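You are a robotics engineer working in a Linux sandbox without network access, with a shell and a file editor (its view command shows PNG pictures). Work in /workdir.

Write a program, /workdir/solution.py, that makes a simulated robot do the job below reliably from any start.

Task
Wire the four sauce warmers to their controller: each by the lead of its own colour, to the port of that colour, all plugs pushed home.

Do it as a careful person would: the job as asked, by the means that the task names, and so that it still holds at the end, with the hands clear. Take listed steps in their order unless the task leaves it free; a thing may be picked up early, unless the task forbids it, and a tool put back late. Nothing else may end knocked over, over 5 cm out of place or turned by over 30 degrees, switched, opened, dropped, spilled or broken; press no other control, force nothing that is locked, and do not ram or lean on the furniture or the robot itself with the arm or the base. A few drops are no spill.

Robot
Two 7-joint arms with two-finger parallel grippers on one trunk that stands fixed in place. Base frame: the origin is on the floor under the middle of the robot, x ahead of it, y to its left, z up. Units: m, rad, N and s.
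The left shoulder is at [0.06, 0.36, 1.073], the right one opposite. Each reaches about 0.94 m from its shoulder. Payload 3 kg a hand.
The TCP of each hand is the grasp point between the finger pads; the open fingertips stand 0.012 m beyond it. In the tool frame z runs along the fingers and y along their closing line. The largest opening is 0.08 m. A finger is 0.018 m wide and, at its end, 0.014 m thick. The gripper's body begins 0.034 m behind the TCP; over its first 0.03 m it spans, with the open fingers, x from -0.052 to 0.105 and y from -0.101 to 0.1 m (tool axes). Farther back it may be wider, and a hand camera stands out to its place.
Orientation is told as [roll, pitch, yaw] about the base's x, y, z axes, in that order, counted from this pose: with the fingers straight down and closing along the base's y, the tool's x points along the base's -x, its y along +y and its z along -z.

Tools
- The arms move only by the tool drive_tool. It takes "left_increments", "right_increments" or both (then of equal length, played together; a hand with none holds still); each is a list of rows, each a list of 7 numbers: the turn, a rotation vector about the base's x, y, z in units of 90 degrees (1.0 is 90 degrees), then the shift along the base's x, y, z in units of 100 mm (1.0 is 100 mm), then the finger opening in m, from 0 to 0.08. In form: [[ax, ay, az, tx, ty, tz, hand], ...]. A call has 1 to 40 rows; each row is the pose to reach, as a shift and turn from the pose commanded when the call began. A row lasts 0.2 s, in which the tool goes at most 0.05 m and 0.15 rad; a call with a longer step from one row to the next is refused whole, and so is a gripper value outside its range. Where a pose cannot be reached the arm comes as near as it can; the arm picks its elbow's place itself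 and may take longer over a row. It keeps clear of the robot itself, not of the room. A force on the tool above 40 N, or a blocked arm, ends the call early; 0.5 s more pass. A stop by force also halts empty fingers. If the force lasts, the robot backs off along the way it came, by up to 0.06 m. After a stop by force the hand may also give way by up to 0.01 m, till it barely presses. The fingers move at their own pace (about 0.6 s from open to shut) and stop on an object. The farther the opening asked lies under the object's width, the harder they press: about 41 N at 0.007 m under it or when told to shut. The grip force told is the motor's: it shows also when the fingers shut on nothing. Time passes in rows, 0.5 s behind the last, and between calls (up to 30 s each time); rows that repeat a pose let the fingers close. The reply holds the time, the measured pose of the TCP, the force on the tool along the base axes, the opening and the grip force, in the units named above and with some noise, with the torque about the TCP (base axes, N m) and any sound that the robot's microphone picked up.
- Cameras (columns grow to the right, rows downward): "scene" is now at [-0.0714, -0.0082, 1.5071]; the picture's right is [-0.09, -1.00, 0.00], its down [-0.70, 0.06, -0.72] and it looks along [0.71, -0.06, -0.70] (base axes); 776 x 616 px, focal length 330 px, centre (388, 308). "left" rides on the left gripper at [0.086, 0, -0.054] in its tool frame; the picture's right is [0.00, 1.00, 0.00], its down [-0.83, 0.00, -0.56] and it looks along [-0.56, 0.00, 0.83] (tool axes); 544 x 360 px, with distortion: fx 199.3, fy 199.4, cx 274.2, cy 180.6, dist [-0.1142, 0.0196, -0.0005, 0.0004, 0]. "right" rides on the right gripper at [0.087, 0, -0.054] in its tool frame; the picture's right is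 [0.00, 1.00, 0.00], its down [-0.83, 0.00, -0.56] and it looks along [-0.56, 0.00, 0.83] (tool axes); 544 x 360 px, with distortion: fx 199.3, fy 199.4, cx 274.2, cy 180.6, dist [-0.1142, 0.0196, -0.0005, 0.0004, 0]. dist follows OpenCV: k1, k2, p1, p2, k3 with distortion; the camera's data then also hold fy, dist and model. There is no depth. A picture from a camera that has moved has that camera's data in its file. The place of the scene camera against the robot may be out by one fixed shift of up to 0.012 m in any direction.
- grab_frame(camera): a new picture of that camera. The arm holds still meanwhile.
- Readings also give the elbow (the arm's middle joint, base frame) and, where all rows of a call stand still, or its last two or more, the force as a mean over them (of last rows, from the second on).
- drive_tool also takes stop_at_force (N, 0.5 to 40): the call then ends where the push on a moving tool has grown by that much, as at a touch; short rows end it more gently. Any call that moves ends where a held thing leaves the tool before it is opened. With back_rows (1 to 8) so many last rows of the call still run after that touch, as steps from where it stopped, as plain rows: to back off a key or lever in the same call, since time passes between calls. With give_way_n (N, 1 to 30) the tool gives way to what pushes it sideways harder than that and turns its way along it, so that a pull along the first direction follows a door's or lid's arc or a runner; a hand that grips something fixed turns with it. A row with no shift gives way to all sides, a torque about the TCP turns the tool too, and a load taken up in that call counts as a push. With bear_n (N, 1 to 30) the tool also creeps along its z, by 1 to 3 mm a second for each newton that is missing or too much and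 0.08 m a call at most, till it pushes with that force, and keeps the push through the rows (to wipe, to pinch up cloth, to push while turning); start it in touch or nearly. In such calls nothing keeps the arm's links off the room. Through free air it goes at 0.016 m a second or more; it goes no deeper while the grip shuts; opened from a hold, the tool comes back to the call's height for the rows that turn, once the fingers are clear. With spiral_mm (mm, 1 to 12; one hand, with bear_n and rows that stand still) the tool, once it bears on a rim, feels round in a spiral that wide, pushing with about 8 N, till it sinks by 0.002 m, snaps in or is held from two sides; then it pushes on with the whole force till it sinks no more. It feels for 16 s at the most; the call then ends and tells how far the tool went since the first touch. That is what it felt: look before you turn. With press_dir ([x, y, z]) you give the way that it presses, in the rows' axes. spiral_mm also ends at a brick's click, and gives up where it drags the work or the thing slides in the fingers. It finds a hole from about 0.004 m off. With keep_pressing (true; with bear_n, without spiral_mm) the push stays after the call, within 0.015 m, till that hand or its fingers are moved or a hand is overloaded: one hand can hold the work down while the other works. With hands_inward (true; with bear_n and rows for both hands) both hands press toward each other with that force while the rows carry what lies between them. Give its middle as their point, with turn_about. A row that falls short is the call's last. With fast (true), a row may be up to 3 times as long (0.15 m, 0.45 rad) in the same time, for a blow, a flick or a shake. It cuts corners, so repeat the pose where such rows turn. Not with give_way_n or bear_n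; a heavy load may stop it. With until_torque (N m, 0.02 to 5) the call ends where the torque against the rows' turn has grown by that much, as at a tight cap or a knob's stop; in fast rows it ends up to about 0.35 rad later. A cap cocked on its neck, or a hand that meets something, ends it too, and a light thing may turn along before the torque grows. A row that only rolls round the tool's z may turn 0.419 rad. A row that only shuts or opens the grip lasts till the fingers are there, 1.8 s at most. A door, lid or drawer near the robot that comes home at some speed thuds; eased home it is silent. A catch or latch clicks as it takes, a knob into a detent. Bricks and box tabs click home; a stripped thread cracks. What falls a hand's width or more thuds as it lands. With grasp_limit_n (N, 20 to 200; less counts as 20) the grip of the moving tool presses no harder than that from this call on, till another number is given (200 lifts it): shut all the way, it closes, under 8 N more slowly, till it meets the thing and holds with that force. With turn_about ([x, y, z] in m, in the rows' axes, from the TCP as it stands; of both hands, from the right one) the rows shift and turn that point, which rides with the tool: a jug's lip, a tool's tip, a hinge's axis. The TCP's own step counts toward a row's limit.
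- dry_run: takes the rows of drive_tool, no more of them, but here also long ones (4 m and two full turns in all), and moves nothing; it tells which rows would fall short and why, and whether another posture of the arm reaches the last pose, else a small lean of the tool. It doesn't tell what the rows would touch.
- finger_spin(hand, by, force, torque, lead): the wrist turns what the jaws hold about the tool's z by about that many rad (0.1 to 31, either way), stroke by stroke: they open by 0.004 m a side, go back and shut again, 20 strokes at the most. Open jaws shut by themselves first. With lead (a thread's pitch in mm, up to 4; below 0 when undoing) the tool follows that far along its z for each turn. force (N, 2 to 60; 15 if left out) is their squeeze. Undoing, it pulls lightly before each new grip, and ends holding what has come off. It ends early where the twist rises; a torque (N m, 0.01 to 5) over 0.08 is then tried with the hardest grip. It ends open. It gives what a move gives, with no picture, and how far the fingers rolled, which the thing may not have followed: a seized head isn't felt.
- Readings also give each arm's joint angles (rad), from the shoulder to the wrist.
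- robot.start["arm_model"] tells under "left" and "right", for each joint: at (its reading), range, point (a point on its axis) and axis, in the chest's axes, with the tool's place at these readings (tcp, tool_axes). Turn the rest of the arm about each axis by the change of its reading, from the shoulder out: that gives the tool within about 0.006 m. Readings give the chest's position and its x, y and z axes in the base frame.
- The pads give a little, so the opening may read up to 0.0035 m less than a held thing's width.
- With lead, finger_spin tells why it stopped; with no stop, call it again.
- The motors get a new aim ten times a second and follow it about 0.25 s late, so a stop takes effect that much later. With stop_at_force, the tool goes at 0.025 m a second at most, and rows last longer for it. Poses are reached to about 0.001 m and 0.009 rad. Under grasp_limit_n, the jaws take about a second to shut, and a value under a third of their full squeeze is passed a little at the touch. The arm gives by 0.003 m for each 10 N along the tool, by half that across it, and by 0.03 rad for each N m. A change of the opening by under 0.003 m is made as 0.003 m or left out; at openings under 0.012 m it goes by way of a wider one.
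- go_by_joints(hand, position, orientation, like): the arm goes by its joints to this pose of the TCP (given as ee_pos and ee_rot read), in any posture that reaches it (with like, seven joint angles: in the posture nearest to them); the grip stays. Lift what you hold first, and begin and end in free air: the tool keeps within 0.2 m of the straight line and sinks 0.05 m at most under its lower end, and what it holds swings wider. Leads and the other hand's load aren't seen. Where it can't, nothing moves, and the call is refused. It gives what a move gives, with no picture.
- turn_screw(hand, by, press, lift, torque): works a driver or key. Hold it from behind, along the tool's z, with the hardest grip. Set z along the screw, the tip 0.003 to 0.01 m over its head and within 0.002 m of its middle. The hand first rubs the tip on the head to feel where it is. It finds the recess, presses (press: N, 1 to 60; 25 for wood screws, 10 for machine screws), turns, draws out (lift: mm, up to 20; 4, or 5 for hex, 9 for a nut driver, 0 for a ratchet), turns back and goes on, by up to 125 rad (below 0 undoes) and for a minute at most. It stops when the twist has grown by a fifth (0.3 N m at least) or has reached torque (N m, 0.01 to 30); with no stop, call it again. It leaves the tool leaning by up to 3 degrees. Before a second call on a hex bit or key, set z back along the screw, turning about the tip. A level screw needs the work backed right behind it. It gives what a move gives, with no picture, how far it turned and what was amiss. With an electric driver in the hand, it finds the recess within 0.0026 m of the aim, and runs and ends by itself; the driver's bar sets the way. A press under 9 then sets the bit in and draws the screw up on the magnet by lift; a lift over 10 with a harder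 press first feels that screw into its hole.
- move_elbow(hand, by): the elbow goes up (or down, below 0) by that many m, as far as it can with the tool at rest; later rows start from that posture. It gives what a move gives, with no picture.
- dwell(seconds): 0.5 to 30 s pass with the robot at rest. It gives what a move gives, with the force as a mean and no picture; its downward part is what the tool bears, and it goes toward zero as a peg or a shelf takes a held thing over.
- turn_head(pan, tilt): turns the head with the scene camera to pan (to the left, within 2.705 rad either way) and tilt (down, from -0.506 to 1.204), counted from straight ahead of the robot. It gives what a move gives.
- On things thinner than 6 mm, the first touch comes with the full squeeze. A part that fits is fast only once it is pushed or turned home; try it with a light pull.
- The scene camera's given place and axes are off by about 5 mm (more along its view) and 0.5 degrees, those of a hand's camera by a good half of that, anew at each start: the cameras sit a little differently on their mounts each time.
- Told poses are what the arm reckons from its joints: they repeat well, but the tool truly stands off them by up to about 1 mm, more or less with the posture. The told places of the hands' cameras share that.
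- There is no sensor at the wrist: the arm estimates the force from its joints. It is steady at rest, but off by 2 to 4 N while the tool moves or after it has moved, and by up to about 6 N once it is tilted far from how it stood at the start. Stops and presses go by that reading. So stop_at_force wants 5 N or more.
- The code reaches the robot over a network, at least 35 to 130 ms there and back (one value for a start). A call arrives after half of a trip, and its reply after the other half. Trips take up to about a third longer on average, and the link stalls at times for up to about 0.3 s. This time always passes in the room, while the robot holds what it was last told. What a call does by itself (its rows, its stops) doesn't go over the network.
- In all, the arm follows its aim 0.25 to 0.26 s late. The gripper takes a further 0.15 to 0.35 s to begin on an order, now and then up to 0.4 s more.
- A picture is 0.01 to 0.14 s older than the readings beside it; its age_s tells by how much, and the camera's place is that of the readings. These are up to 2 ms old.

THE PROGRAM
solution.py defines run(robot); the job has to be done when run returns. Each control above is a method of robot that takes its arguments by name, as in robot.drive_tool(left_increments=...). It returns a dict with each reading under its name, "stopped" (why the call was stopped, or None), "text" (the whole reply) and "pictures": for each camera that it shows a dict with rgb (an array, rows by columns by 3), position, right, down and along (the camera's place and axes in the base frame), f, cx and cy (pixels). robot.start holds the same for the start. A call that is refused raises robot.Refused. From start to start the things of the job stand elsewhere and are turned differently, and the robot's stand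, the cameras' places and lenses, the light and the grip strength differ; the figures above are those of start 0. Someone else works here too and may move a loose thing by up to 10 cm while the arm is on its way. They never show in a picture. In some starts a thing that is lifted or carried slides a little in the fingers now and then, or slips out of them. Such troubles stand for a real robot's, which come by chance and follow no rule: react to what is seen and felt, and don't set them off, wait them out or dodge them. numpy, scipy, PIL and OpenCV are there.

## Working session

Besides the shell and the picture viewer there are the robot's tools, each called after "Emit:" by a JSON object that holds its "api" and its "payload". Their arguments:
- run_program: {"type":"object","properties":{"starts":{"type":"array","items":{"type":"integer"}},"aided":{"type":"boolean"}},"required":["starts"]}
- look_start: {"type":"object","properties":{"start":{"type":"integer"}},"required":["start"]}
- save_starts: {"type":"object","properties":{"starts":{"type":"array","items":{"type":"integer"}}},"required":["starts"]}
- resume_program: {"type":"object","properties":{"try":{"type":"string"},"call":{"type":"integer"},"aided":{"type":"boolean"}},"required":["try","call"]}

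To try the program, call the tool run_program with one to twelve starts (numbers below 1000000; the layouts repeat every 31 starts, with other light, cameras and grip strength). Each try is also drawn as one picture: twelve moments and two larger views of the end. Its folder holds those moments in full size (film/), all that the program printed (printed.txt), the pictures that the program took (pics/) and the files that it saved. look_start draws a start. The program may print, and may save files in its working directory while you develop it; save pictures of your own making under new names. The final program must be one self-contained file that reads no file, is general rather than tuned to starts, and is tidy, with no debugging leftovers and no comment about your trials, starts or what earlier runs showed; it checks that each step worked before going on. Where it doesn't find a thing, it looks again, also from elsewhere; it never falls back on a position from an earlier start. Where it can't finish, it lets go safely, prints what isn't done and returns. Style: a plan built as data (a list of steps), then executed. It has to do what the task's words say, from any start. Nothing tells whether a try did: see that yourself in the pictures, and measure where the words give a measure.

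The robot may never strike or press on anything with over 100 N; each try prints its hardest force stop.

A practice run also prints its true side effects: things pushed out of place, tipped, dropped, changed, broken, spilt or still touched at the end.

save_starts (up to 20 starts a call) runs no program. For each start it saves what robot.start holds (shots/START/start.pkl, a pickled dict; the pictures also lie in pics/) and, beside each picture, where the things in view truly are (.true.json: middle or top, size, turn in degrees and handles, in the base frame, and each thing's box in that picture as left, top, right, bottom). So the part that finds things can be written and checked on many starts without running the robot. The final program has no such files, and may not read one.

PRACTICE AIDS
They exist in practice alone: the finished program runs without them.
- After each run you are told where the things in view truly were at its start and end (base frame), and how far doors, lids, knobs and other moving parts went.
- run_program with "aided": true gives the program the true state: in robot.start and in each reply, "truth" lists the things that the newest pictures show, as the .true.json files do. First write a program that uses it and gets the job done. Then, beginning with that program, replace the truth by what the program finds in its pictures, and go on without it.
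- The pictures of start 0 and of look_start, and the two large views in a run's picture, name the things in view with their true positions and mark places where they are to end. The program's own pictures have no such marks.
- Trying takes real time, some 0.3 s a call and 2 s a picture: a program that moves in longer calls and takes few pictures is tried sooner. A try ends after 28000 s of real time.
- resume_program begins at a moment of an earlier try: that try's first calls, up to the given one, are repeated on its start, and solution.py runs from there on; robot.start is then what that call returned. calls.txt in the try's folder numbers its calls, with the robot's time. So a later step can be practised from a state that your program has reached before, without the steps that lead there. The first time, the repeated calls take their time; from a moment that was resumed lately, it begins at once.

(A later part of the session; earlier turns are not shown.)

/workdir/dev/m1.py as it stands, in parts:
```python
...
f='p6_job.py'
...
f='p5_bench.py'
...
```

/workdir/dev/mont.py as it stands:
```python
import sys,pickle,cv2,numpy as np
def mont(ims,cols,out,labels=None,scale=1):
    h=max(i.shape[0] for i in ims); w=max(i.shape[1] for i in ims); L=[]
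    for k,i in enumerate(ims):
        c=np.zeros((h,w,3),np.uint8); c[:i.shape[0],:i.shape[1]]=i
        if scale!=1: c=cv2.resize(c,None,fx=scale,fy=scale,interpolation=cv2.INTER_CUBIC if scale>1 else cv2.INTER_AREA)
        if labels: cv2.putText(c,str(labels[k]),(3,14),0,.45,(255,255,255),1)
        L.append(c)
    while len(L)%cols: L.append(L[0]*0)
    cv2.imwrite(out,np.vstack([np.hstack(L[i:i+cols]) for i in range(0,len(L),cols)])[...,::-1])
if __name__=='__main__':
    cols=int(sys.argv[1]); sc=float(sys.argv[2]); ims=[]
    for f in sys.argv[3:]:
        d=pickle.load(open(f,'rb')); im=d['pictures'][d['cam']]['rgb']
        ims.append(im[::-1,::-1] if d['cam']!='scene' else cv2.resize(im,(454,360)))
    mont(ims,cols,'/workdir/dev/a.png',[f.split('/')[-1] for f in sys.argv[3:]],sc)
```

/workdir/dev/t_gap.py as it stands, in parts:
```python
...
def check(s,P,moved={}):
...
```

Emit:
{"api": "run_program", "payload": {"starts": [212,213,214,215,216,217,218,219,220,221,222,223]}}

```text
start 212: the program ran to its end; ended at 1393 s after 592 calls; force stops 0; side effects: none; picture: runs/061_start212/film.png
truly, at the start (base frame, m): red lead middle [0.54, -0.151, 0.742]; red plug middle [0.567, -0.002, 0.746], turned -22.0 degrees; red plug middle [0.609, -0.017, 0.746], turned -14.0 degrees; yellow lead middle [0.565, 0.214, 0.742]; yellow plug middle [0.534, 0.066, 0.746], turned 177.0 degrees; yellow plug middle [0.578, 0.064, 0.746], turned -38.0 degrees; green lead middle [0.591, -0.235, 0.742]; green plug middle [0.622, -0.087, 0.746], turned -176.0 degrees; green plug middle [0.663, -0.102, 0.746], turned -20.0 degrees; blue lead middle [0.656, 0.275, 0.742]; blue plug middle [0.638, 0.126, 0.746], turned -167.0 degrees;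 blue plug middle [0.682, 0.126, 0.746], turned -28.0 degrees; curry warmer middle [0.789, 0.19, 0.808], turned -97.0 degrees; pesto warmer middle [0.762, -0.189, 0.808], turned -94.0 degrees; gravy warmer middle [0.884, 0.347, 0.808], turned -73.0 degrees; warmer controller middle [0.773, 0.007, 0.771], turned -87.0 degrees
truly, at the end (base frame, m): red lead middle [0.673, 0.187, 0.772]; red plug middle [0.811, 0.321, 0.773], turned 118.0 degrees; red plug middle [0.697, 0.024, 0.775], turned 162.0 degrees; yellow lead middle [0.56, 0.147, 0.749]; yellow plug middle [0.695, 0.068, 0.774], turned -149.0 degrees; yellow plug middle [0.71, 0.2, 0.774], turned -172.0 degrees; green lead middle [0.548, -0.12, 0.75]; green plug middle [0.703, -0.064, 0.774], turned 54.0 degrees; green plug middle [0.683, -0.184, 0.774], turned 13.0 degrees; blue lead middle [0.652, -0.19, 0.762]; blue plug middle [0.7, -0.02, 0.774], turned -41.0 degrees; blue plug middle [0.841, -0.308, 0.774], turned 85.0 degrees; pesto warmer middle [0.762, -0.189, 0.808], turned -94.0 degrees
All eight plugs are home.

start 213: the program ran to its end; ended at 1400 s after 589 calls; force stops 0; side effects: none; picture: runs/061_start213/film.png
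truly, at the start (base frame, m): red lead middle [0.583, -0.184, 0.742]; red plug middle [0.562, -0.035, 0.746], turned -75.0 degrees; red plug middle [0.606, -0.035, 0.746], turned 4.0 degrees; yellow lead middle [0.632, 0.336, 0.742]; yellow plug middle [0.614, 0.186, 0.746], turned -178.0 degrees; yellow plug middle [0.658, 0.187, 0.746], turned -33.0 degrees; green lead middle [0.661, -0.237, 0.742]; green plug middle [0.637, -0.088, 0.746], turned -155.0 degrees; green plug middle [0.681, -0.087, 0.746], turned 1.0 degrees; blue lead middle [0.514, 0.166, 0.74]; blue plug middle [0.584, 0.032, 0.746], turned -138.0 degrees; blue plug middle [0.62, 0.058, 0.746], turned -149.0 degrees; curry warmer middle [0.77, 0.19, 0.808], turned -94.0 degrees; pesto warmer middle [0.786, -0.179, 0.808], turned -89.0 degrees; gravy warmer middle [0.854, 0.341, 0.808], turned -81.0 degrees; cream warmer middle [0.829, -0.318, 0.808], turned -87.0 degrees
truly, at the end (base frame, m): red lead middle [0.652, 0.188, 0.771]; red plug middle [0.775, 0.326, 0.773], turned 116.0 degrees; red plug middle [0.699, 0.015, 0.775], turned 163.0 degrees; yellow lead middle [0.55, 0.131, 0.748]; yellow plug middle [0.696, 0.06, 0.773], turned -166.0 degrees; yellow plug middle [0.691, 0.195, 0.774], turned -168.0 degrees; green lead middle [0.567, -0.134, 0.751]; green plug middle [0.706, -0.18, 0.774], turned 28.0 degrees; green plug middle [0.705, -0.072, 0.774], turned 12.0 degrees; blue lead middle [0.634, -0.205, 0.763]; blue plug middle [0.702, -0.029, 0.774], turned -87.0 degrees; blue plug middle [0.75, -0.322, 0.774], turned -169.0 degrees; cream warmer middle [0.829, -0.318, 0.808], turned -87.0 degrees; curry warmer middle [0.77, 0.19, 0.808], turned -94.0 degrees
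All eight plugs are home.

start 214: the program ran to its end; ended at 1508 s after 669 calls; force stops 0; side effects: none; picture: runs/061_start214/film.png
truly, at the start (base frame, m): red lead middle [0.738, -0.188, 0.773]; red plug middle [0.67, -0.068, 0.746], turned -44.0 degrees; red plug middle [0.711, -0.051, 0.746], turned 123.0 degrees; yellow lead middle [0.562, 0.254, 0.74]; yellow plug middle [0.605, 0.109, 0.746], turned -69.0 degrees; yellow plug middle [0.645, 0.127, 0.746], turned -153.0 degrees; green lead middle [0.652, -0.324, 0.742]; green plug middle [0.668, -0.174, 0.746], turned 134.0 degrees; green plug middle [0.711, -0.185, 0.746], turned 79.0 degrees; blue lead middle [0.764, 0.248, 0.742]; blue plug middle [0.699, 0.111, 0.746], turned 36.0 degrees; blue plug middle [0.741, 0.099, 0.746], turned 80.0 degrees; gravy warmer middle [0.844, 0.303, 0.808], turned -77.0 degrees; pesto warmer middle [0.825, -0.241, 0.808], turned -97.0 degrees; curry warmer middle [0.899, 0.144, 0.808], turned -79.0 degrees; warmer controller middle [0.838, -0.045, 0.771], turned -85.0 degrees
truly, at the end (base frame, m): red lead middle [0.723, 0.134, 0.76]; red plug middle [0.767, 0.287, 0.774], turned -78.0 degrees; red plug middle [0.762, -0.029, 0.774], turned 95.0 degrees; yellow lead middle [0.649, 0.085, 0.75]; yellow plug middle [0.758, 0.015, 0.774], turned -144.0 degrees; yellow plug middle [0.821, 0.129, 0.774], turned -124.0 degrees; green lead middle [0.613, -0.168, 0.75]; green plug middle [0.769, -0.117, 0.773], turned 13.0 degrees; green plug middle [0.747, -0.231, 0.774], turned 38.0 degrees; blue lead middle [0.664, -0.233, 0.757]; blue plug middle [0.765, -0.074, 0.774], turned 78.0 degrees; blue plug middle [0.792, -0.385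, 0.774], turned -110.0 degrees
All eight plugs are home.

start 215: the program ran to its end; ended at 1807 s after 783 calls; force stops 0; side effects: none; picture: runs/061_start215/film.png
truly, at the start (base frame, m): red lead middle [0.572, -0.196, 0.742]; red plug middle [0.579, -0.045, 0.746], turned -86.0 degrees; red plug middle [0.622, -0.054, 0.746], turned -7.0 degrees; yellow lead middle [0.651, 0.236, 0.743]; yellow plug middle [0.545, 0.124, 0.746], turned 128.0 degrees; yellow plug middle [0.585, 0.103, 0.746], turned -108.0 degrees; green lead middle [0.662, -0.364, 0.742]; green plug middle [0.647, -0.214, 0.746], turned -158.0 degrees; green plug middle [0.691, -0.216, 0.746], turned -3.0 degrees; blue lead middle [0.696, 0.135, 0.743]; blue plug middle [0.676, -0.015, 0.746], turned 1.0 degrees; blue plug middle [0.719, -0.012, 0.746], turned -14.0 degrees; curry warmer middle [0.792, 0.132, 0.808], turned -90.0 degrees; gravy warmer middle [0.838, 0.293, 0.808], turned -79.0 degrees; pesto warmer middle [0.814, -0.23, 0.808], turned -89.0 degrees; cream warmer middle [0.814, -0.391, 0.808], turned -116.0 degrees
truly, at the end (base frame, m): red lead middle [0.667, 0.148, 0.777]; red plug middle [0.76, 0.277, 0.773], turned -173.0 degrees; red plug middle [0.73, -0.023, 0.775], turned 177.0 degrees; yellow lead middle [0.577, 0.079, 0.75]; yellow plug middle [0.73, 0.021, 0.774], turned -142.0 degrees; yellow plug middle [0.713, 0.132, 0.773], turned 176.0 degrees; green lead middle [0.649, -0.206, 0.755]; green plug middle [0.73, -0.111, 0.774], turned -90.0 degrees; green plug middle [0.735, -0.231, 0.774], turned 90.0 degrees; blue lead middle [0.608, -0.198, 0.756]; blue plug middle [0.743, -0.355, 0.774], turned 138.0 degrees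; blue plug middle [0.73, -0.067, 0.774], turned -132.0 degrees; cream warmer middle [0.814, -0.391, 0.808], turned -116.0 degrees
All eight plugs are home.

start 216: the program ran to its end; ended at 1345 s after 615 calls; force stops 0; side effects: none; picture: runs/061_start216/film.png
truly, at the start (base frame, m): red lead middle [0.553, -0.09, 0.754]; red plug middle [0.525, 0.058, 0.746], turned 7.0 degrees; red plug middle [0.55, 0.056, 0.746], turned 4.0 degrees; yellow lead middle [0.501, 0.35, 0.736]; yellow plug middle [0.563, 0.212, 0.746], turned -110.0 degrees; yellow plug middle [0.6, 0.236, 0.746], turned -140.0 degrees; green lead middle [0.583, -0.085, 0.745]; green plug middle [0.632, 0.058, 0.746], turned 63.0 degrees; green plug middle [0.669, 0.038, 0.746], turned 9.0 degrees; blue lead middle [0.709, 0.366, 0.742]; blue plug middle [0.687, 0.217, 0.746], turned -168.0 degrees; blue plug middle [0.731, 0.217, 0.746], turned -29.0 degrees; pesto warmer middle [0.809, -0.132, 0.808], turned -91.0 degrees; cream warmer middle [0.857, -0.287, 0.808], turned -96.0 degrees; gravy warmer middle [0.851, 0.389, 0.808], turned -78.0 degrees; warmer controller middle [0.832, 0.051, 0.771], turned -94.0 degrees
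truly, at the end (base frame, m): red lead middle [0.638, 0.232, 0.753]; red plug middle [0.773, 0.373, 0.773], turned 10.0 degrees; red plug middle [0.759, 0.079, 0.774], turned -28.0 degrees; yellow lead middle [0.625, 0.189, 0.751]; yellow plug middle [0.763, 0.123, 0.774], turned 174.0 degrees; yellow plug middle [0.778, 0.239, 0.774], turned 143.0 degrees; green lead middle [0.603, -0.059, 0.752]; green plug middle [0.729, -0.131, 0.774], turned -14.0 degrees; green plug middle [0.752, -0.009, 0.774], turned 8.0 degrees; blue lead middle [0.642, -0.12, 0.755]; blue plug middle [0.778, -0.278, 0.774], turned 179.0 degrees; blue plug middle [0.756, 0.035, 0.774], turned -116.0 degrees; gravy warmer middle [0.851, 0.389, 0.808], turned -78.0 degrees
All eight plugs are home.

start 217: the program ran to its end; ended at 1301 s after 568 calls; force stops 0; side effects: none; picture: runs/061_start217/film.png
truly, at the start (base frame, m): red lead middle [0.651, -0.385, 0.742]; red plug middle [0.612, -0.239, 0.746], turned -68.0 degrees; red plug middle [0.656, -0.234, 0.746], turned 11.0 degrees; yellow lead middle [0.64, 0.295, 0.742]; yellow plug middle [0.623, 0.145, 0.747], turned -90.0 degrees; yellow plug middle [0.665, 0.146, 0.746], turned 74.0 degrees; green lead middle [0.717, -0.239, 0.742]; green plug middle [0.628, -0.117, 0.746], turned -128.0 degrees; green plug middle [0.667, -0.097, 0.746], turned 28.0 degrees; blue lead middle [0.611, 0.151, 0.742]; blue plug middle [0.668, 0.011, 0.746], turned 163.0 degrees; blue plug middle [0.706, 0.033, 0.746], turned 130.0 degrees; curry warmer middle [0.86, 0.14, 0.808], turned -90.0 degrees
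truly, at the end (base frame, m): red lead middle [0.694, 0.133, 0.773]; red plug middle [0.773, 0.286, 0.773], turned -167.0 degrees; red plug middle [0.761, -0.036, 0.775], turned 172.0 degrees; yellow lead middle [0.624, 0.081, 0.75]; yellow plug middle [0.753, 0.008, 0.774], turned -143.0 degrees; yellow plug middle [0.781, 0.14, 0.774], turned 175.0 degrees; green lead middle [0.673, -0.224, 0.751]; green plug middle [0.777, -0.122, 0.774], turned 26.0 degrees; green plug middle [0.84, -0.236, 0.774], turned -42.0 degrees; blue lead middle [0.746, -0.233, 0.77]; blue plug middle [0.769, -0.079, 0.774], turned -77.0 degrees; blue plug middle [0.886, -0.363, 0.774], turned -114.0 degrees
All eight plugs are home.

start 218: the program ran to its end; ended at 1290 s after 594 calls; force stops 0; side effects: none; picture: runs/061_start218/film.png
truly, at the start (base frame, m): red lead middle [0.583, -0.134, 0.742]; red plug middle [0.557, 0.015, 0.746], turned -73.0 degrees; red plug middle [0.601, 0.016, 0.746], turned 6.0 degrees; yellow lead middle [0.555, 0.298, 0.743]; yellow plug middle [0.541, 0.145, 0.746], turned 118.0 degrees; yellow plug middle [0.584, 0.152, 0.746], turned -115.0 degrees; green lead middle [0.786, -0.21, 0.742]; green plug middle [0.679, -0.104, 0.746], turned -42.0 degrees; green plug middle [0.714, -0.078, 0.746], turned -141.0 degrees; blue lead middle [0.62, 0.242, 0.743]; blue plug middle [0.634, 0.095, 0.746], turned -3.0 degrees; blue plug middle [0.677, 0.1, 0.746], turned 25.0 degrees; gravy warmer middle [0.782, 0.329, 0.808], turned -85.0 degrees; curry warmer middle [0.81, 0.19, 0.808], turned -90.0 degrees
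truly, at the end (base frame, m): red lead middle [0.662, 0.18, 0.773]; red plug middle [0.703, 0.32, 0.773], turned -169.0 degrees; red plug middle [0.751, 0.019, 0.775], turned -176.0 degrees; yellow lead middle [0.596, 0.121, 0.75]; yellow plug middle [0.747, 0.063, 0.774], turned -106.0 degrees; yellow plug middle [0.731, 0.19, 0.774], turned -176.0 degrees; green lead middle [0.694, -0.179, 0.757]; green plug middle [0.76, -0.069, 0.774], turned -84.0 degrees; blue lead middle [0.709, -0.179, 0.763]; blue plug middle [0.83, -0.328, 0.773], turned 95.0 degrees; blue plug middle [0.756, -0.025, 0.774], turned -85.0 degrees; gravy warmer middle [0.782, 0.328, 0.808], turned -84.0 degrees
All eight plugs are home.

start 219: the program ran to its end; ended at 1378 s after 639 calls; force stops 0; side effects: none; picture: runs/061_start219/film.png
truly, at the start (base frame, m): red lead middle [0.58, -0.286, 0.742]; red plug middle [0.555, -0.137, 0.746], turned -74.0 degrees; red plug middle [0.599, -0.137, 0.746], turned 5.0 degrees; yellow lead middle [0.504, 0.263, 0.739]; yellow plug middle [0.545, 0.118, 0.746], turned -135.0 degrees; yellow plug middle [0.585, 0.136, 0.746], turned -154.0 degrees; green lead middle [0.692, -0.2, 0.742]; green plug middle [0.648, -0.056, 0.746], turned -147.0 degrees; green plug middle [0.692, -0.049, 0.746], turned 8.0 degrees; blue lead middle [0.617, 0.224, 0.742]; blue plug middle [0.67, 0.083, 0.746], turned -139.0 degrees; blue plug middle [0.709, 0.104, 0.746], turned 0.0 degrees; pesto warmer middle [0.831, -0.195, 0.808], turned -90.0 degrees; cream warmer middle [0.864, -0.344, 0.808], turned -99.0 degrees; gravy warmer middle [0.764, 0.326, 0.808], turned -90.0 degrees; warmer controller middle [0.83, 0.003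, 0.771], turned -92.0 degrees
truly, at the end (base frame, m): red lead middle [0.665, 0.2, 0.772]; red plug middle [0.684, 0.327, 0.774], turned -90.0 degrees; red plug middle [0.756, 0.027, 0.773], turned -92.0 degrees; yellow lead middle [0.706, 0.166, 0.755]; yellow plug middle [0.758, 0.071, 0.775], turned -24.0 degrees; yellow plug middle [0.737, 0.183, 0.774], turned 130.0 degrees; green lead middle [0.608, -0.131, 0.752]; green plug middle [0.754, -0.061, 0.774], turned -2.0 degrees; green plug middle [0.752, -0.195, 0.774], turned -74.0 degrees; blue lead middle [0.646, -0.174, 0.754]; blue plug middle [0.785, -0.33, 0.773], turned 177.0 degrees; blue plug middle [0.755, -0.017, 0.774], turned 140.0 degrees; gravy warmer middle [0.764, 0.326, 0.808], turned -91.0 degrees
All eight plugs are home.

start 220: the program ran to its end; ended at 1365 s after 604 calls; force stops 0; side effects: none; picture: runs/061_start220/film.png
truly, at the start (base frame, m): red lead middle [0.58, -0.224, 0.742]; red plug middle [0.576, -0.073, 0.746], turned -18.0 degrees; red plug middle [0.62, -0.079, 0.746], turned -3.0 degrees; yellow lead middle [0.529, 0.227, 0.717]; yellow plug middle [0.591, 0.095, 0.747], turned -56.0 degrees; yellow plug middle [0.627, 0.122, 0.747], turned -58.0 degrees; green lead middle [0.695, -0.243, 0.742]; green plug middle [0.675, -0.094, 0.746], turned -156.0 degrees; green plug middle [0.719, -0.094, 0.746], turned -1.0 degrees; blue lead middle [0.69, 0.144, 0.742]; blue plug middle [0.624, 0.008, 0.746], turned 124.0 degrees; blue plug middle [0.666, -0.005, 0.746], turned -4.0 degrees; gravy warmer middle [0.852, 0.284, 0.808], turned -91.0 degrees; curry warmer middle [0.86, 0.141, 0.808], turned -87.0 degrees; pesto warmer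 middle [0.847, -0.235, 0.808], turned -84.0 degrees; cream warmer middle [0.857, -0.379, 0.808], turned -86.0 degrees
truly, at the end (base frame, m): red lead middle [0.72, 0.131, 0.774]; red plug middle [0.797, 0.283, 0.773], turned -172.0 degrees; red plug middle [0.761, -0.03, 0.775], turned 175.0 degrees; yellow lead middle [0.624, 0.081, 0.75]; yellow plug middle [0.756, 0.014, 0.774], turned -155.0 degrees; yellow plug middle [0.781, 0.137, 0.774], turned -162.0 degrees; green lead middle [0.625, -0.194, 0.752]; green plug middle [0.772, -0.117, 0.774], turned -45.0 degrees; green plug middle [0.768, -0.244, 0.774], turned 85.0 degrees; blue lead middle [0.648, -0.236, 0.756]; blue plug middle [0.778, -0.385, 0.774], turned -142.0 degrees; blue plug middle [0.767, -0.073, 0.774], turned -102.0 degrees
All eight plugs are home.

start 221: the program ran to its end; ended at 1711 s after 743 calls; force stops 0; side effects: none; picture: runs/061_start221/film.png
truly, at the start (base frame, m): red lead middle [0.574, -0.278, 0.742]; red plug middle [0.542, -0.131, 0.746], turned 75.0 degrees; red plug middle [0.584, -0.129, 0.746], turned 2.0 degrees; yellow lead middle [0.605, 0.265, 0.742]; yellow plug middle [0.538, 0.13, 0.746], turned 163.0 degrees; yellow plug middle [0.58, 0.116, 0.746], turned -53.0 degrees; green lead middle [0.615, -0.265, 0.744]; green plug middle [0.646, -0.117, 0.746], turned 60.0 degrees; green plug middle [0.682, -0.132, 0.746], turned -27.0 degrees; blue lead middle [0.707, 0.114, 0.742]; blue plug middle [0.634, -0.013, 0.746], turned -117.0 degrees; blue plug middle [0.673, -0.033, 0.746], turned -117.0 degrees; curry warmer middle [0.833, 0.199, 0.808], turned -88.0 degrees; gravy warmer middle [0.853, 0.347, 0.808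], turned -77.0 degrees; pesto warmer middle [0.843, -0.186, 0.808], turned -90.0 degrees
truly, at the end (base frame, m): red lead middle [0.701, 0.187, 0.764]; red plug middle [0.803, 0.334, 0.774], turned 103.0 degrees; red plug middle [0.744, 0.022, 0.774], turned 115.0 degrees; yellow lead middle [0.604, 0.132, 0.75]; yellow plug middle [0.741, 0.066, 0.774], turned -149.0 degrees; yellow plug middle [0.754, 0.196, 0.774], turned -161.0 degrees; green lead middle [0.613, -0.143, 0.752]; green plug middle [0.751, -0.065, 0.774], turned 11.0 degrees; green plug middle [0.763, -0.186, 0.774], turned 30.0 degrees; blue lead middle [0.656, -0.182, 0.753]; blue plug middle [0.819, -0.326, 0.773], turned -131.0 degrees; blue plug middle [0.747, -0.022, 0.774], turned 110.0 degrees
All eight plugs are home.

start 222: the program ran to its end; ended at 1377 s after 607 calls; force stops 0; side effects: none; picture: runs/061_start222/film.png
truly, at the start (base frame, m): red lead middle [0.599, -0.232, 0.743]; red plug middle [0.594, -0.072, 0.746], turned 36.0 degrees; red plug middle [0.623, -0.095, 0.746], turned 9.0 degrees; yellow lead middle [0.641, 0.227, 0.742]; yellow plug middle [0.695, 0.085, 0.746], turned 121.0 degrees; yellow plug middle [0.733, 0.108, 0.746], turned -174.0 degrees; green lead middle [0.662, -0.169, 0.743]; green plug middle [0.671, -0.02, 0.746], turned -177.0 degrees; green plug middle [0.715, -0.027, 0.746], turned 129.0 degrees; blue lead middle [0.668, 0.318, 0.743]; blue plug middle [0.67, 0.16, 0.748], turned 1.0 degrees; blue plug middle [0.725, 0.183, 0.746], turned -97.0 degrees; pesto warmer middle [0.829, -0.082, 0.808], turned -88.0 degrees; cream warmer middle [0.869, -0.267, 0.808], turned -107.0 degrees; warmer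 controller middle [0.846, 0.098, 0.771], turned -85.0 degrees
truly, at the end (base frame, m): red lead middle [0.707, 0.288, 0.767]; red plug middle [0.78, 0.435, 0.773], turned 180.0 degrees; red plug middle [0.77, 0.113, 0.775], turned -179.0 degrees; yellow lead middle [0.619, 0.215, 0.75]; yellow plug middle [0.766, 0.157, 0.773], turned -145.0 degrees; yellow plug middle [0.759, 0.274, 0.774], turned -136.0 degrees; green lead middle [0.626, -0.023, 0.751]; green plug middle [0.75, -0.086, 0.774], turned 6.0 degrees; green plug middle [0.778, 0.025, 0.773], turned -68.0 degrees; blue lead middle [0.658, -0.085, 0.755]; blue plug middle [0.793, -0.244, 0.775], turned -20.0 degrees; blue plug middle [0.774, 0.069, 0.774], turned -175.0 degrees
All eight plugs are home.

start 223: the program ran to its end; ended at 1395 s after 637 calls; force stops 0; side effects: none; picture: runs/061_start223/film.png
truly, at the start (base frame, m): red lead middle [0.592, -0.252, 0.742]; red plug middle [0.576, -0.102, 0.746], turned -77.0 degrees; red plug middle [0.62, -0.104, 0.746], turned 2.0 degrees; yellow lead middle [0.654, 0.337, 0.742]; yellow plug middle [0.601, 0.195, 0.746], turned 169.0 degrees; yellow plug middle [0.644, 0.186, 0.746], turned -47.0 degrees; green lead middle [0.704, -0.143, 0.742]; green plug middle [0.657, 0.001, 0.746], turned -146.0 degrees; green plug middle [0.701, 0.008, 0.746], turned 10.0 degrees; blue lead middle [0.734, 0.261, 0.742]; blue plug middle [0.682, 0.119, 0.746], turned 180.0 degrees; blue plug middle [0.725, 0.11, 0.746], turned -41.0 degrees; curry warmer middle [0.839, 0.239, 0.808], turned -94.0 degrees; gravy warmer middle [0.925, 0.379, 0.808], turned -85.0 degrees; pesto warmer middle [0.834, -0.15, 0.808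], turned -87.0 degrees; warmer controller middle [0.829, 0.05, 0.771], turned -86.0 degrees
truly, at the end (base frame, m): red lead middle [0.724, 0.239, 0.774]; red plug middle [0.846, 0.369, 0.773], turned 109.0 degrees; red plug middle [0.769, 0.075, 0.775], turned 179.0 degrees; yellow lead middle [0.621, 0.185, 0.75]; yellow plug middle [0.77, 0.119, 0.774], turned -134.0 degrees; yellow plug middle [0.76, 0.244, 0.774], turned -153.0 degrees; green lead middle [0.616, -0.088, 0.751]; green plug middle [0.766, -0.013, 0.773], turned -2.0 degrees; green plug middle [0.754, -0.154, 0.774], turned 43.0 degrees; blue lead middle [0.665, -0.137, 0.756]; blue plug middle [0.808, -0.292, 0.774], turned -152.0 degrees; blue plug middle [0.767, 0.03, 0.774], turned -158.0 degrees
All eight plugs are home.
```

```bash
cd /workdir/dev; cmp ../solution.py final_v10.py && cmp ../solution.py ../runs/061_start212/solution.py && echo same; cat ../runs/061_start2*/printed.txt | sort | uniq -c; cat > t_gap3.py <<'EOF'
from t_gap import *
def safe(s,P,moved={}):
    try: check(s,P,moved)
    except KeyError as e: print(s,'no stored pose for',e)
safe(212,[811,321,697,24,695,68,710,200,703,-64,683,-184,700,-20,841,-308])
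safe(213,[775,326,699,15,696,60,691,195,706,-180,705,-72,702,-29,750,-322])
safe(214,[767,287,762,-29,758,15,821,129,769,-117,747,-231,765,-74,792,-385])
safe(215,[760,277,730,-23,730,21,713,132,730,-111,735,-231,743,-355,730,-67])
safe(216,[773,373,759,79,763,123,778,239,729,-131,752,-9,778,-278,756,35])
safe(217,[773,286,761,-36,753,8,781,140,777,-122,840,-236,769,-79,886,-363])
safe(218,[703,320,751,19,747,63,731,190,760,-69,9999,9999,830,-328,756,-25],{'red':(782,328,-84)})
safe(219,[684,327,756,27,758,71,737,183,754,-61,752,-195,785,-330,755,-17])
safe(220,[797,283,761,-30,756,14,781,137,772,-117,768,-244,778,-385,767,-73])
safe(221,[803,334,744,22,741,66,754,196,751,-65,763,-186,819,-326,747,-22])
safe(222,[780,435,770,113,766,157,759,274,750,-86,778,25,793,-244,774,69])
safe(223,[846,369,769,75,770,119,760,244,766,-13,754,-154,808,-292,767,30])
EOF
python3 t_gap3.py; ls ../runs/061_start218/pics | tail -4; ls ../runs/061_start218/film | tail -4
```

```text
same
     12 All eight plugs are home.
212  1.5/-1.2 -1.1/-3.5  1.2/-1.6  1.1/ 0.3  0.1/-0.6  0.7/ 0.5  0.8/-0.9  0.8/ 0.1
213 no stored pose for 'red'
214  0.8/ 0.4  0.1/ 1.7  1.0/ 0.1  0.9/ 0.2  1.5/ 0.9  0.1/ 0.4  1.7/-0.3  0.9/-0.2
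215  0.5/-0.2  1.1/-0.8  0.5/-0.6  0.5/-0.0  0.5/ 0.6  0.5/ 0.4  0.5/ 0.2  1.1/ 1.2
216 no stored pose for 'red'
217  0.9/-1.0  0.0/-0.8  1.2/-0.6  0.5/-0.0  0.1/ 0.4  0.5/ 1.4  0.5/-0.3  0.0/ 0.9
218  0.9/-0.6  0.9/ 0.3  1.1/-0.9  0.5/-0.0 -0.4/-0.3 80.3/88.3 -0.2/-0.5  1.1/ 0.7
219  1.3/-0.8  1.5/ 1.0  0.8/-1.2  1.5/-1.4  0.2/-0.0  0.5/-0.0  0.8/-0.4  1.7/ 1.5
220  1.5/-0.9 -23.5/-2.0  1.1/-1.0  0.6/ 0.1  1.1/ 0.2  1.0/-0.7  0.7/ 0.1  0.7/-0.5
221  1.2/-0.9 -26.9/-1.4  1.1/-1.2  0.6/-0.2  0.3/ 0.6  1.5/-0.0  1.3/-0.6  0.8/ 1.2
222  0.9/-0.6  1.5/-0.0  1.1/-0.9  0.1/-0.4  0.6/-0.2  0.6/-1.2  0.8/-0.4  0.9/-0.2
223 -15.4/ 6.9  1.1/-3.1 -19.5/ 6.3  0.7/-0.5 -6.3/ 8.1  1.6/ 0.2 -10.3/ 6.6  0.6/-0.1
644_left.json
644_left.png
648_left.json
648_left.png
08_822s.png
09_972s.png
10_1138s.png
11_1290s.png
```

```bash
cd /workdir/dev; cat > t_last.py <<'EOF'
from t_common import *
O=[];L=[]
names=['green port','green warmer','blue port','blue warmer','yellow port','yellow warmer','red port','red warmer']
for a in sys.argv[1:]:
    run,ks=a.split(':'); F=sorted(glob.glob(f'/workdir/runs/{run}/pics/*.png'),key=lambda f:int(f.split('/')[-1].split('_')[0]))[-8:]
    for k in ks.split(','):
        im=cv2.imread(F[int(k)])[60:230,187:357,::-1]
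        O.append((255*(cv2.resize(im,None,fx=2.2,fy=2.2,interpolation=cv2.INTER_CUBIC)/255.)**.75).astype(np.uint8)); L.append(run[9:]+' '+names[int(k)])
mont(O,4,'/workdir/dev/a.png',L)
EOF
python3 t_last.py 061_start218:1 061_start220:7 061_start221:7 061_start213:7 061_start223:0,6 060_start211:7 060_start205:7
```

```text
(no output)
```

View /workdir/dev/a.png

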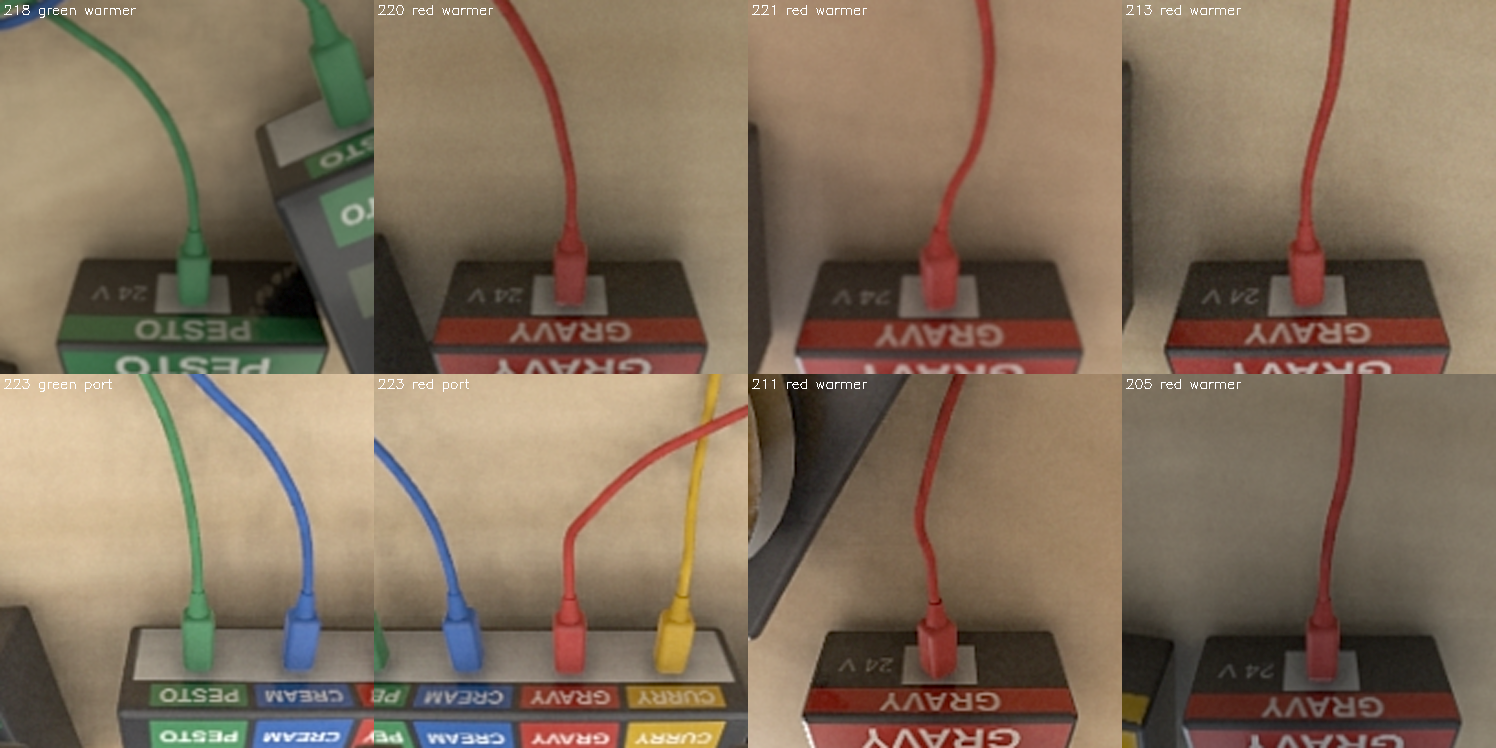

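Emit:
{"api": "run_program", "payload": {"starts": [224,225,226,227,228,229,230]}}

```text
start 224: the program ran to its end; ended at 1608 s after 719 calls; force stops 0; side effects: none; picture: runs/062_start224/film.png
truly, at the start (base frame, m): red lead middle [0.617, -0.242, 0.743]; red plug middle [0.558, -0.101, 0.746], turned 27.0 degrees; red plug middle [0.595, -0.096, 0.746], turned 54.0 degrees; yellow lead middle [0.504, 0.264, 0.739]; yellow plug middle [0.547, 0.119, 0.746], turned -134.0 degrees; yellow plug middle [0.587, 0.138, 0.746], turned -155.0 degrees; green lead middle [0.65, -0.158, 0.743]; green plug middle [0.624, -0.012, 0.746], turned 175.0 degrees; green plug middle [0.667, -0.006, 0.746], turned 88.0 degrees; blue lead middle [0.688, 0.35, 0.742]; blue plug middle [0.678, 0.2, 0.746], turned 113.0 degrees; blue plug middle [0.722, 0.203, 0.746], turned 78.0 degrees; gravy warmer middle [0.773, 0.39, 0.808], turned -85.0 degrees; pesto warmer middle [0.791, -0.138, 0.808], turned -91.0 degrees; cream warmer middle [0.816, -0.275, 0.808], turned -96.0 degrees; curry warmer middle [0.827, 0.232, 0.808], turned -89.0 degrees
truly, at the end (base frame, m): red lead middle [0.62, 0.209, 0.763]; red plug middle [0.702, 0.072, 0.774], turned -92.0 degrees; red plug middle [0.693, 0.383, 0.774], turned 134.0 degrees; yellow lead middle [0.706, 0.211, 0.755]; yellow plug middle [0.704, 0.117, 0.774], turned -120.0 degrees; yellow plug middle [0.748, 0.23, 0.774], turned 141.0 degrees; green lead middle [0.567, -0.09, 0.753]; green plug middle [0.712, -0.138, 0.774], turned -5.0 degrees; green plug middle [0.697, -0.015, 0.773], turned 10.0 degrees; blue lead middle [0.676, -0.134, 0.77]; blue plug middle [0.699, 0.029, 0.774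], turned 73.0 degrees; blue plug middle [0.737, -0.267, 0.774], turned 84.0 degrees; gravy warmer middle [0.772, 0.389, 0.808], turned -85.0 degrees; cream warmer middle [0.816, -0.275, 0.808], turned -96.0 degrees
All eight plugs are home.

start 225: the program ran to its end; ended at 1255 s after 581 calls; force stops 0; side effects: none; picture: runs/062_start225/film.png
truly, at the start (base frame, m): red lead middle [0.551, -0.364, 0.742]; red plug middle [0.53, -0.215, 0.746], turned -75.0 degrees; red plug middle [0.574, -0.215, 0.746], turned 4.0 degrees; yellow lead middle [0.545, 0.157, 0.742]; yellow plug middle [0.543, 0.005, 0.746], turned 48.0 degrees; yellow plug middle [0.586, 0.012, 0.746], turned 100.0 degrees; green lead middle [0.625, -0.258, 0.742]; green plug middle [0.569, -0.115, 0.746], turned 107.0 degrees; green plug middle [0.613, -0.113, 0.746], turned 74.0 degrees; blue lead middle [0.626, 0.128, 0.742]; blue plug middle [0.653, -0.018, 0.746], turned -52.0 degrees; blue plug middle [0.696, -0.008, 0.746], turned 106.0 degrees; curry warmer middle [0.815, 0.081, 0.808], turned -96.0 degrees; gravy warmer middle [0.829, 0.243, 0.808], turned -81.0 degrees; pesto warmer middle [0.768, -0.302, 0.808], turned -92.0 degrees; warmer controller middle [0.802, -0.107, 0.771], turned -89.0 degrees
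truly, at the end (base frame, m): red lead middle [0.667, 0.088, 0.774]; red plug middle [0.752, 0.23, 0.773], turned -173.0 degrees; red plug middle [0.727, -0.087, 0.775], turned 159.0 degrees; yellow lead middle [0.587, 0.031, 0.75]; yellow plug middle [0.726, -0.043, 0.773], turned -158.0 degrees; yellow plug middle [0.736, 0.088, 0.774], turned -174.0 degrees; green lead middle [0.565, -0.237, 0.751]; green plug middle [0.729, -0.175, 0.774], turned 16.0 degrees; green plug middle [0.688, -0.3, 0.774], turned 10.0 degrees; blue lead middle [0.676, -0.293, 0.76]; blue plug middle [0.868, -0.393, 0.774], turned -86.0 degrees; blue plug middle [0.728, -0.131, 0.774], turned -111.0 degrees; pesto warmer middle [0.768, -0.302, 0.808], turned -92.0 degrees
All eight plugs are home.

start 226: the program ran to its end; ended at 1690 s after 771 calls; force stops 1, the hardest at 40 N; side effects: none; picture: runs/062_start226/film.png
truly, at the start (base frame, m): red lead middle [0.575, -0.273, 0.742]; red plug middle [0.617, -0.128, 0.746], turned -14.0 degrees; red plug middle [0.657, -0.147, 0.746], turned -17.0 degrees; yellow lead middle [0.7, 0.199, 0.743]; yellow plug middle [0.627, 0.067, 0.746], turned -137.0 degrees; yellow plug middle [0.668, 0.051, 0.746], turned 167.0 degrees; green lead middle [0.699, -0.206, 0.742]; green plug middle [0.671, -0.055, 0.746], turned 103.0 degrees; green plug middle [0.714, -0.061, 0.746], turned 64.0 degrees; blue lead middle [0.746, 0.299, 0.744]; blue plug middle [0.692, 0.156, 0.746], turned -90.0 degrees; blue plug middle [0.739, 0.151, 0.746], turned 148.0 degrees; pesto warmer middle [0.807, -0.143, 0.808], turned -91.0 degrees; curry warmer middle [0.839, 0.241, 0.808], turned -87.0 degrees
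truly, at the end (base frame, m): red lead middle [0.703, 0.237, 0.768]; red plug middle [0.759, 0.378, 0.773], turned -176.0 degrees; red plug middle [0.76, 0.07, 0.775], turned 176.0 degrees; yellow lead middle [0.737, 0.233, 0.767]; yellow plug middle [0.763, 0.115, 0.774], turned -93.0 degrees; yellow plug middle [0.759, 0.238, 0.774], turned -87.0 degrees; green lead middle [0.599, -0.087, 0.75]; green plug middle [0.755, -0.017, 0.774], turned 18.0 degrees; green plug middle [0.728, -0.141, 0.773], turned -2.0 degrees; blue lead middle [0.677, -0.132, 0.765]; blue plug middle [0.758, 0.026, 0.774], turned -160.0 degrees; blue plug middle [0.795, -0.291, 0.774], turned -14.0 degrees; gravy warmer middle [0.835, 0.402, 0.808], turned -73.0 degrees
All eight plugs are home.

start 227: the program ran to its end; ended at 1431 s after 626 calls; force stops 0; side effects: none; picture: runs/062_start227/film.png
truly, at the start (base frame, m): red lead middle [0.641, -0.267, 0.742]; red plug middle [0.622, -0.118, 0.746], turned -76.0 degrees; red plug middle [0.666, -0.119, 0.746], turned 3.0 degrees; yellow lead middle [0.705, 0.184, 0.743]; yellow plug middle [0.603, 0.073, 0.746], turned -132.0 degrees; yellow plug middle [0.639, 0.049, 0.746], turned -124.0 degrees; green lead middle [0.689, -0.373, 0.742]; green plug middle [0.681, -0.222, 0.746], turned -161.0 degrees; green plug middle [0.725, -0.227, 0.746], turned -6.0 degrees; blue lead middle [0.734, 0.114, 0.743]; blue plug middle [0.691, -0.027, 0.746], turned 168.0 degrees; blue plug middle [0.724, -0.036, 0.746], turned 149.0 degrees; cream warmer middle [0.828, -0.457, 0.808], turned -103.0 degrees; gravy warmer middle [0.866, 0.238, 0.808], turned -93.0 degrees; pesto warmer middle [0.856, -0.282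, 0.808], turned -85.0 degrees; curry warmer middle [0.877, 0.082, 0.808], turned -90.0 degrees
truly, at the end (base frame, m): red lead middle [0.696, 0.109, 0.767]; red plug middle [0.787, 0.241, 0.773], turned -176.0 degrees; red plug middle [0.757, -0.079, 0.775], turned 176.0 degrees; yellow lead middle [0.636, 0.044, 0.749]; yellow plug middle [0.758, -0.035, 0.774], turned -157.0 degrees; yellow plug middle [0.798, 0.082, 0.774], turned -164.0 degrees; green lead middle [0.623, -0.244, 0.751]; green plug middle [0.755, -0.167, 0.774], turned -22.0 degrees; green plug middle [0.777, -0.288, 0.774], turned 88.0 degrees; blue lead middle [0.659, -0.297, 0.766]; blue plug middle [0.756, -0.123, 0.774], turned -91.0 degrees; blue plug middle [0.751, -0.439, 0.774], turned -18.0 degrees; cream warmer middle [0.828, -0.457, 0.808], turned -103.0 degrees
All eight plugs are home.

start 228: the program ran to its end; ended at 2590 s after 1159 calls; force stops 1, the hardest at 46 N; side effects: none; picture: runs/062_start228/film.png
truly, at the start (base frame, m): red lead middle [0.641, -0.188, 0.742]; red plug middle [0.609, -0.04, 0.746], turned -71.0 degrees; red plug middle [0.653, -0.037, 0.746], turned 8.0 degrees; yellow lead middle [0.673, 0.248, 0.742]; yellow plug middle [0.711, 0.115, 0.746], turned 69.0 degrees; yellow plug middle [0.755, 0.118, 0.746], turned 110.0 degrees; green lead middle [0.757, -0.18, 0.742]; green plug middle [0.712, -0.049, 0.746], turned 171.0 degrees; green plug middle [0.75, -0.026, 0.746], turned 102.0 degrees; blue lead middle [0.717, 0.412, 0.742]; blue plug middle [0.701, 0.267, 0.746], turned 73.0 degrees; blue plug middle [0.744, 0.261, 0.746], turned 86.0 degrees; cream warmer middle [0.852, -0.225, 0.808],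 turned -94.0 degrees; pesto warmer middle [0.86, -0.09, 0.808], turned -90.0 degrees; gravy warmer middle [0.836, 0.453, 0.808], turned -79.0 degrees; curry warmer middle [0.846, 0.283, 0.808], turned -85.0 degrees
truly, at the end (base frame, m): red lead middle [0.715, 0.307, 0.775]; red plug middle [0.755, 0.435, 0.775], turned 1.0 degrees; red plug middle [0.803, 0.131, 0.775], turned 160.0 degrees; yellow lead middle [0.667, 0.221, 0.757]; yellow plug middle [0.784, 0.276, 0.774], turned 96.0 degrees; yellow plug middle [0.811, 0.174, 0.774], turned 78.0 degrees; green lead middle [0.651, -0.035, 0.752]; green plug middle [0.781, -0.09, 0.774], turned -18.0 degrees; green plug middle [0.788, 0.044, 0.774], turned -73.0 degrees; blue lead middle [0.676, -0.051, 0.762]; blue plug middle [0.795, 0.088, 0.773], turned -104.0 degrees; blue plug middle [0.773, -0.219, 0.774], turned 167.0 degrees; gravy warmer middle [0.833, 0.452, 0.808], turned -78.0 degrees
All eight plugs are home.

start 229: the program ran to its end; ended at 1395 s after 602 calls; force stops 0; side effects: none; picture: runs/062_start229/film.png
truly, at the start (base frame, m): red lead middle [0.639, -0.091, 0.742]; red plug middle [0.655, 0.043, 0.746], turned 127.0 degrees; red plug middle [0.699, 0.05, 0.746], turned 63.0 degrees; yellow lead middle [0.526, 0.247, 0.742]; yellow plug middle [0.542, 0.097, 0.746], turned -173.0 degrees; yellow plug middle [0.584, 0.108, 0.746], turned -157.0 degrees; green lead middle [0.667, -0.23, 0.742]; green plug middle [0.67, -0.079, 0.746], turned 178.0 degrees; green plug middle [0.713, -0.087, 0.746], turned -10.0 degrees; blue lead middle [0.6, 0.314, 0.742]; blue plug middle [0.65, 0.172, 0.746], turned -140.0 degrees; blue plug middle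 [0.689, 0.192, 0.746], turned -1.0 degrees; pesto warmer middle [0.813, -0.132, 0.808], turned -89.0 degrees; cream warmer middle [0.865, -0.283, 0.808], turned -90.0 degrees; warmer controller middle [0.804, 0.043, 0.771], turned -88.0 degrees
truly, at the end (base frame, m): red lead middle [0.611, 0.232, 0.753]; red plug middle [0.73, 0.385, 0.775], turned -171.0 degrees; red plug middle [0.729, 0.063, 0.774], turned -24.0 degrees; yellow lead middle [0.592, 0.178, 0.751]; yellow plug middle [0.728, 0.107, 0.774], turned 170.0 degrees; yellow plug middle [0.746, 0.239, 0.774], turned 153.0 degrees; green lead middle [0.724, -0.132, 0.769]; green plug middle [0.732, -0.025, 0.774], turned -90.0 degrees; green plug middle [0.734, -0.134, 0.774], turned 135.0 degrees; blue lead middle [0.633, -0.144, 0.753]; blue plug middle [0.786, -0.283, 0.774], turned -93.0 degrees; blue plug middle [0.731, 0.019, 0.774], turned 163.0 degrees; gravy warmer middle [0.81, 0.385, 0.808], turned -90.0 degrees
All eight plugs are home.

start 230: the program ran to its end; ended at 1306 s after 577 calls; force stops 0; side effects: none; picture: runs/062_start230/film.png
truly, at the start (base frame, m): red lead middle [0.587, -0.099, 0.742]; red plug middle [0.615, 0.049, 0.746], turned -94.0 degrees; red plug middle [0.656, 0.034, 0.746], turned -15.0 degrees; yellow lead middle [0.591, 0.294, 0.742]; yellow plug middle [0.531, 0.155, 0.746], turned 166.0 degrees; yellow plug middle [0.573, 0.144, 0.746], turned -50.0 degrees; green lead middle [0.669, -0.218, 0.742]; green plug middle [0.639, -0.07, 0.746], turned -152.0 degrees; green plug middle [0.683, -0.068, 0.746], turned 3.0 degrees; blue lead middle [0.707, 0.312, 0.742]; blue plug middle [0.632, 0.181, 0.746], turned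 171.0 degrees; blue plug middle [0.673, 0.165, 0.746], turned -50.0 degrees; pesto warmer middle [0.792, -0.146, 0.808], turned -86.0 degrees; cream warmer middle [0.815, -0.312, 0.808], turned -121.0 degrees; curry warmer middle [0.865, 0.235, 0.808], turned -79.0 degrees; warmer controller middle [0.791, 0.04, 0.771], turned -95.0 degrees
truly, at the end (base frame, m): red lead middle [0.693, 0.227, 0.776]; red plug middle [0.792, 0.366, 0.773], turned -155.0 degrees; red plug middle [0.72, 0.069, 0.774], turned 119.0 degrees; yellow lead middle [0.616, 0.188, 0.749]; yellow plug middle [0.723, 0.113, 0.774], turned -124.0 degrees; yellow plug middle [0.787, 0.22, 0.774], turned -163.0 degrees; green lead middle [0.576, -0.09, 0.753]; green plug middle [0.713, -0.152, 0.774], turned -13.0 degrees; green plug middle [0.711, -0.019, 0.774], turned -5.0 degrees; blue lead middle [0.606, -0.114, 0.754]; blue plug middle [0.747, -0.271, 0.774], turned -124.0 degrees; blue plug middle [0.715, 0.025, 0.774], turned -144.0 degrees; cream warmer middle [0.815, -0.312, 0.808], turned -121.0 degrees
All eight plugs are home.
```

```bash
cd /workdir/dev; cmp ../solution.py final_v10.py && echo same; cat ../runs/062_start2*/printed.txt | sort | uniq -c; cat > t_gap3.py <<'EOF'
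from t_gap import *
def safe(s,P,moved={}):
    try: check(s,P,moved)
    except KeyError as e: print(s,'no stored pose for',e)
safe(224,[702,72,693,383,704,117,748,230,712,-138,697,-15,699,29,737,-267],{'red':(772,389,-85)})
safe(225,[752,230,727,-87,726,-43,736,88,729,-175,688,-300,868,-393,728,-131])
safe(226,[759,378,760,70,763,115,759,238,755,-17,728,-141,758,26,795,-291],{'red':(835,402,-73)})
safe(227,[787,241,757,-79,758,-35,798,82,755,-167,777,-288,756,-123,751,-439])
safe(228,[755,435,803,131,784,276,811,174,781,-90,788,44,795,88,773,-219],{'red':(833,452,-78)})
safe(229,[730,385,729,63,728,107,746,239,732,-25,734,-134,786,-283,731,19],{'red':(810,385,-90)})
safe(230,[792,366,720,69,723,113,787,220,713,-152,711,-19,747,-271,715,25])
EOF
python3 t_gap3.py; head -3 ../runs/062_start228/calls.txt | cut -c1-250; sed -n '600,603p' ../runs/062_start228/calls.txt | cut -c1-250; python3 t_last.py 062_start228:0,1,2,3,4,5,6,7 062_start226:7 062_start225:1,3 062_start224:6
```

```text
same
      7 All eight plugs are home.
224 -4.0/-3.0  0.7/ 0.9 -2.8/-2.4  0.5/-0.6 -5.1/-1.3  0.5/-1.4 -4.0/-1.7  0.9/-0.3
225  1.1/-0.9 -0.4/-0.8  1.4/-1.3  0.8/-1.3  0.7/-0.1  1.5/-0.8  0.9/-0.5  0.7/ 0.5
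226  0.7/-1.1  1.2/-0.7  0.1/-0.4  1.5/ 1.2  1.1/ 0.6  0.5/-0.4  0.4/-0.7  1.3/-1.0
227  0.9/-0.5  0.5/-1.1  0.7/-0.9  0.5/-0.0  1.4/ 0.3  0.7/ 0.9  1.1/-0.1  0.6/ 0.2
228 -13.2/ 8.7  1.3/-0.4 -18.2/ 7.7 -16.1/-1.6 -4.3/ 9.6  0.5/-0.0 -8.2/ 9.6  0.7/ 0.5
229  0.8/ 0.4  1.5/-0.0  0.2/ 0.0  1.5/-0.0  0.8/ 1.2  0.5/-0.6  0.3/ 0.8  0.5/-0.0
230 -0.2/ 0.5  2.1/-1.9  0.6/ 0.2  0.9/ 0.2  1.1/ 0.9  0.7/-0.5  0.9/ 0.6  0.9/ 0.1
1 1.8 s drive_tool
2 3.0 s drive_tool
3 3.1 s grab_frame
600 1332.8 s drive_tool
601 1332.8 s grab_frame
602 1333.7 s dry_run
603 1337.1 s drive_tool
```

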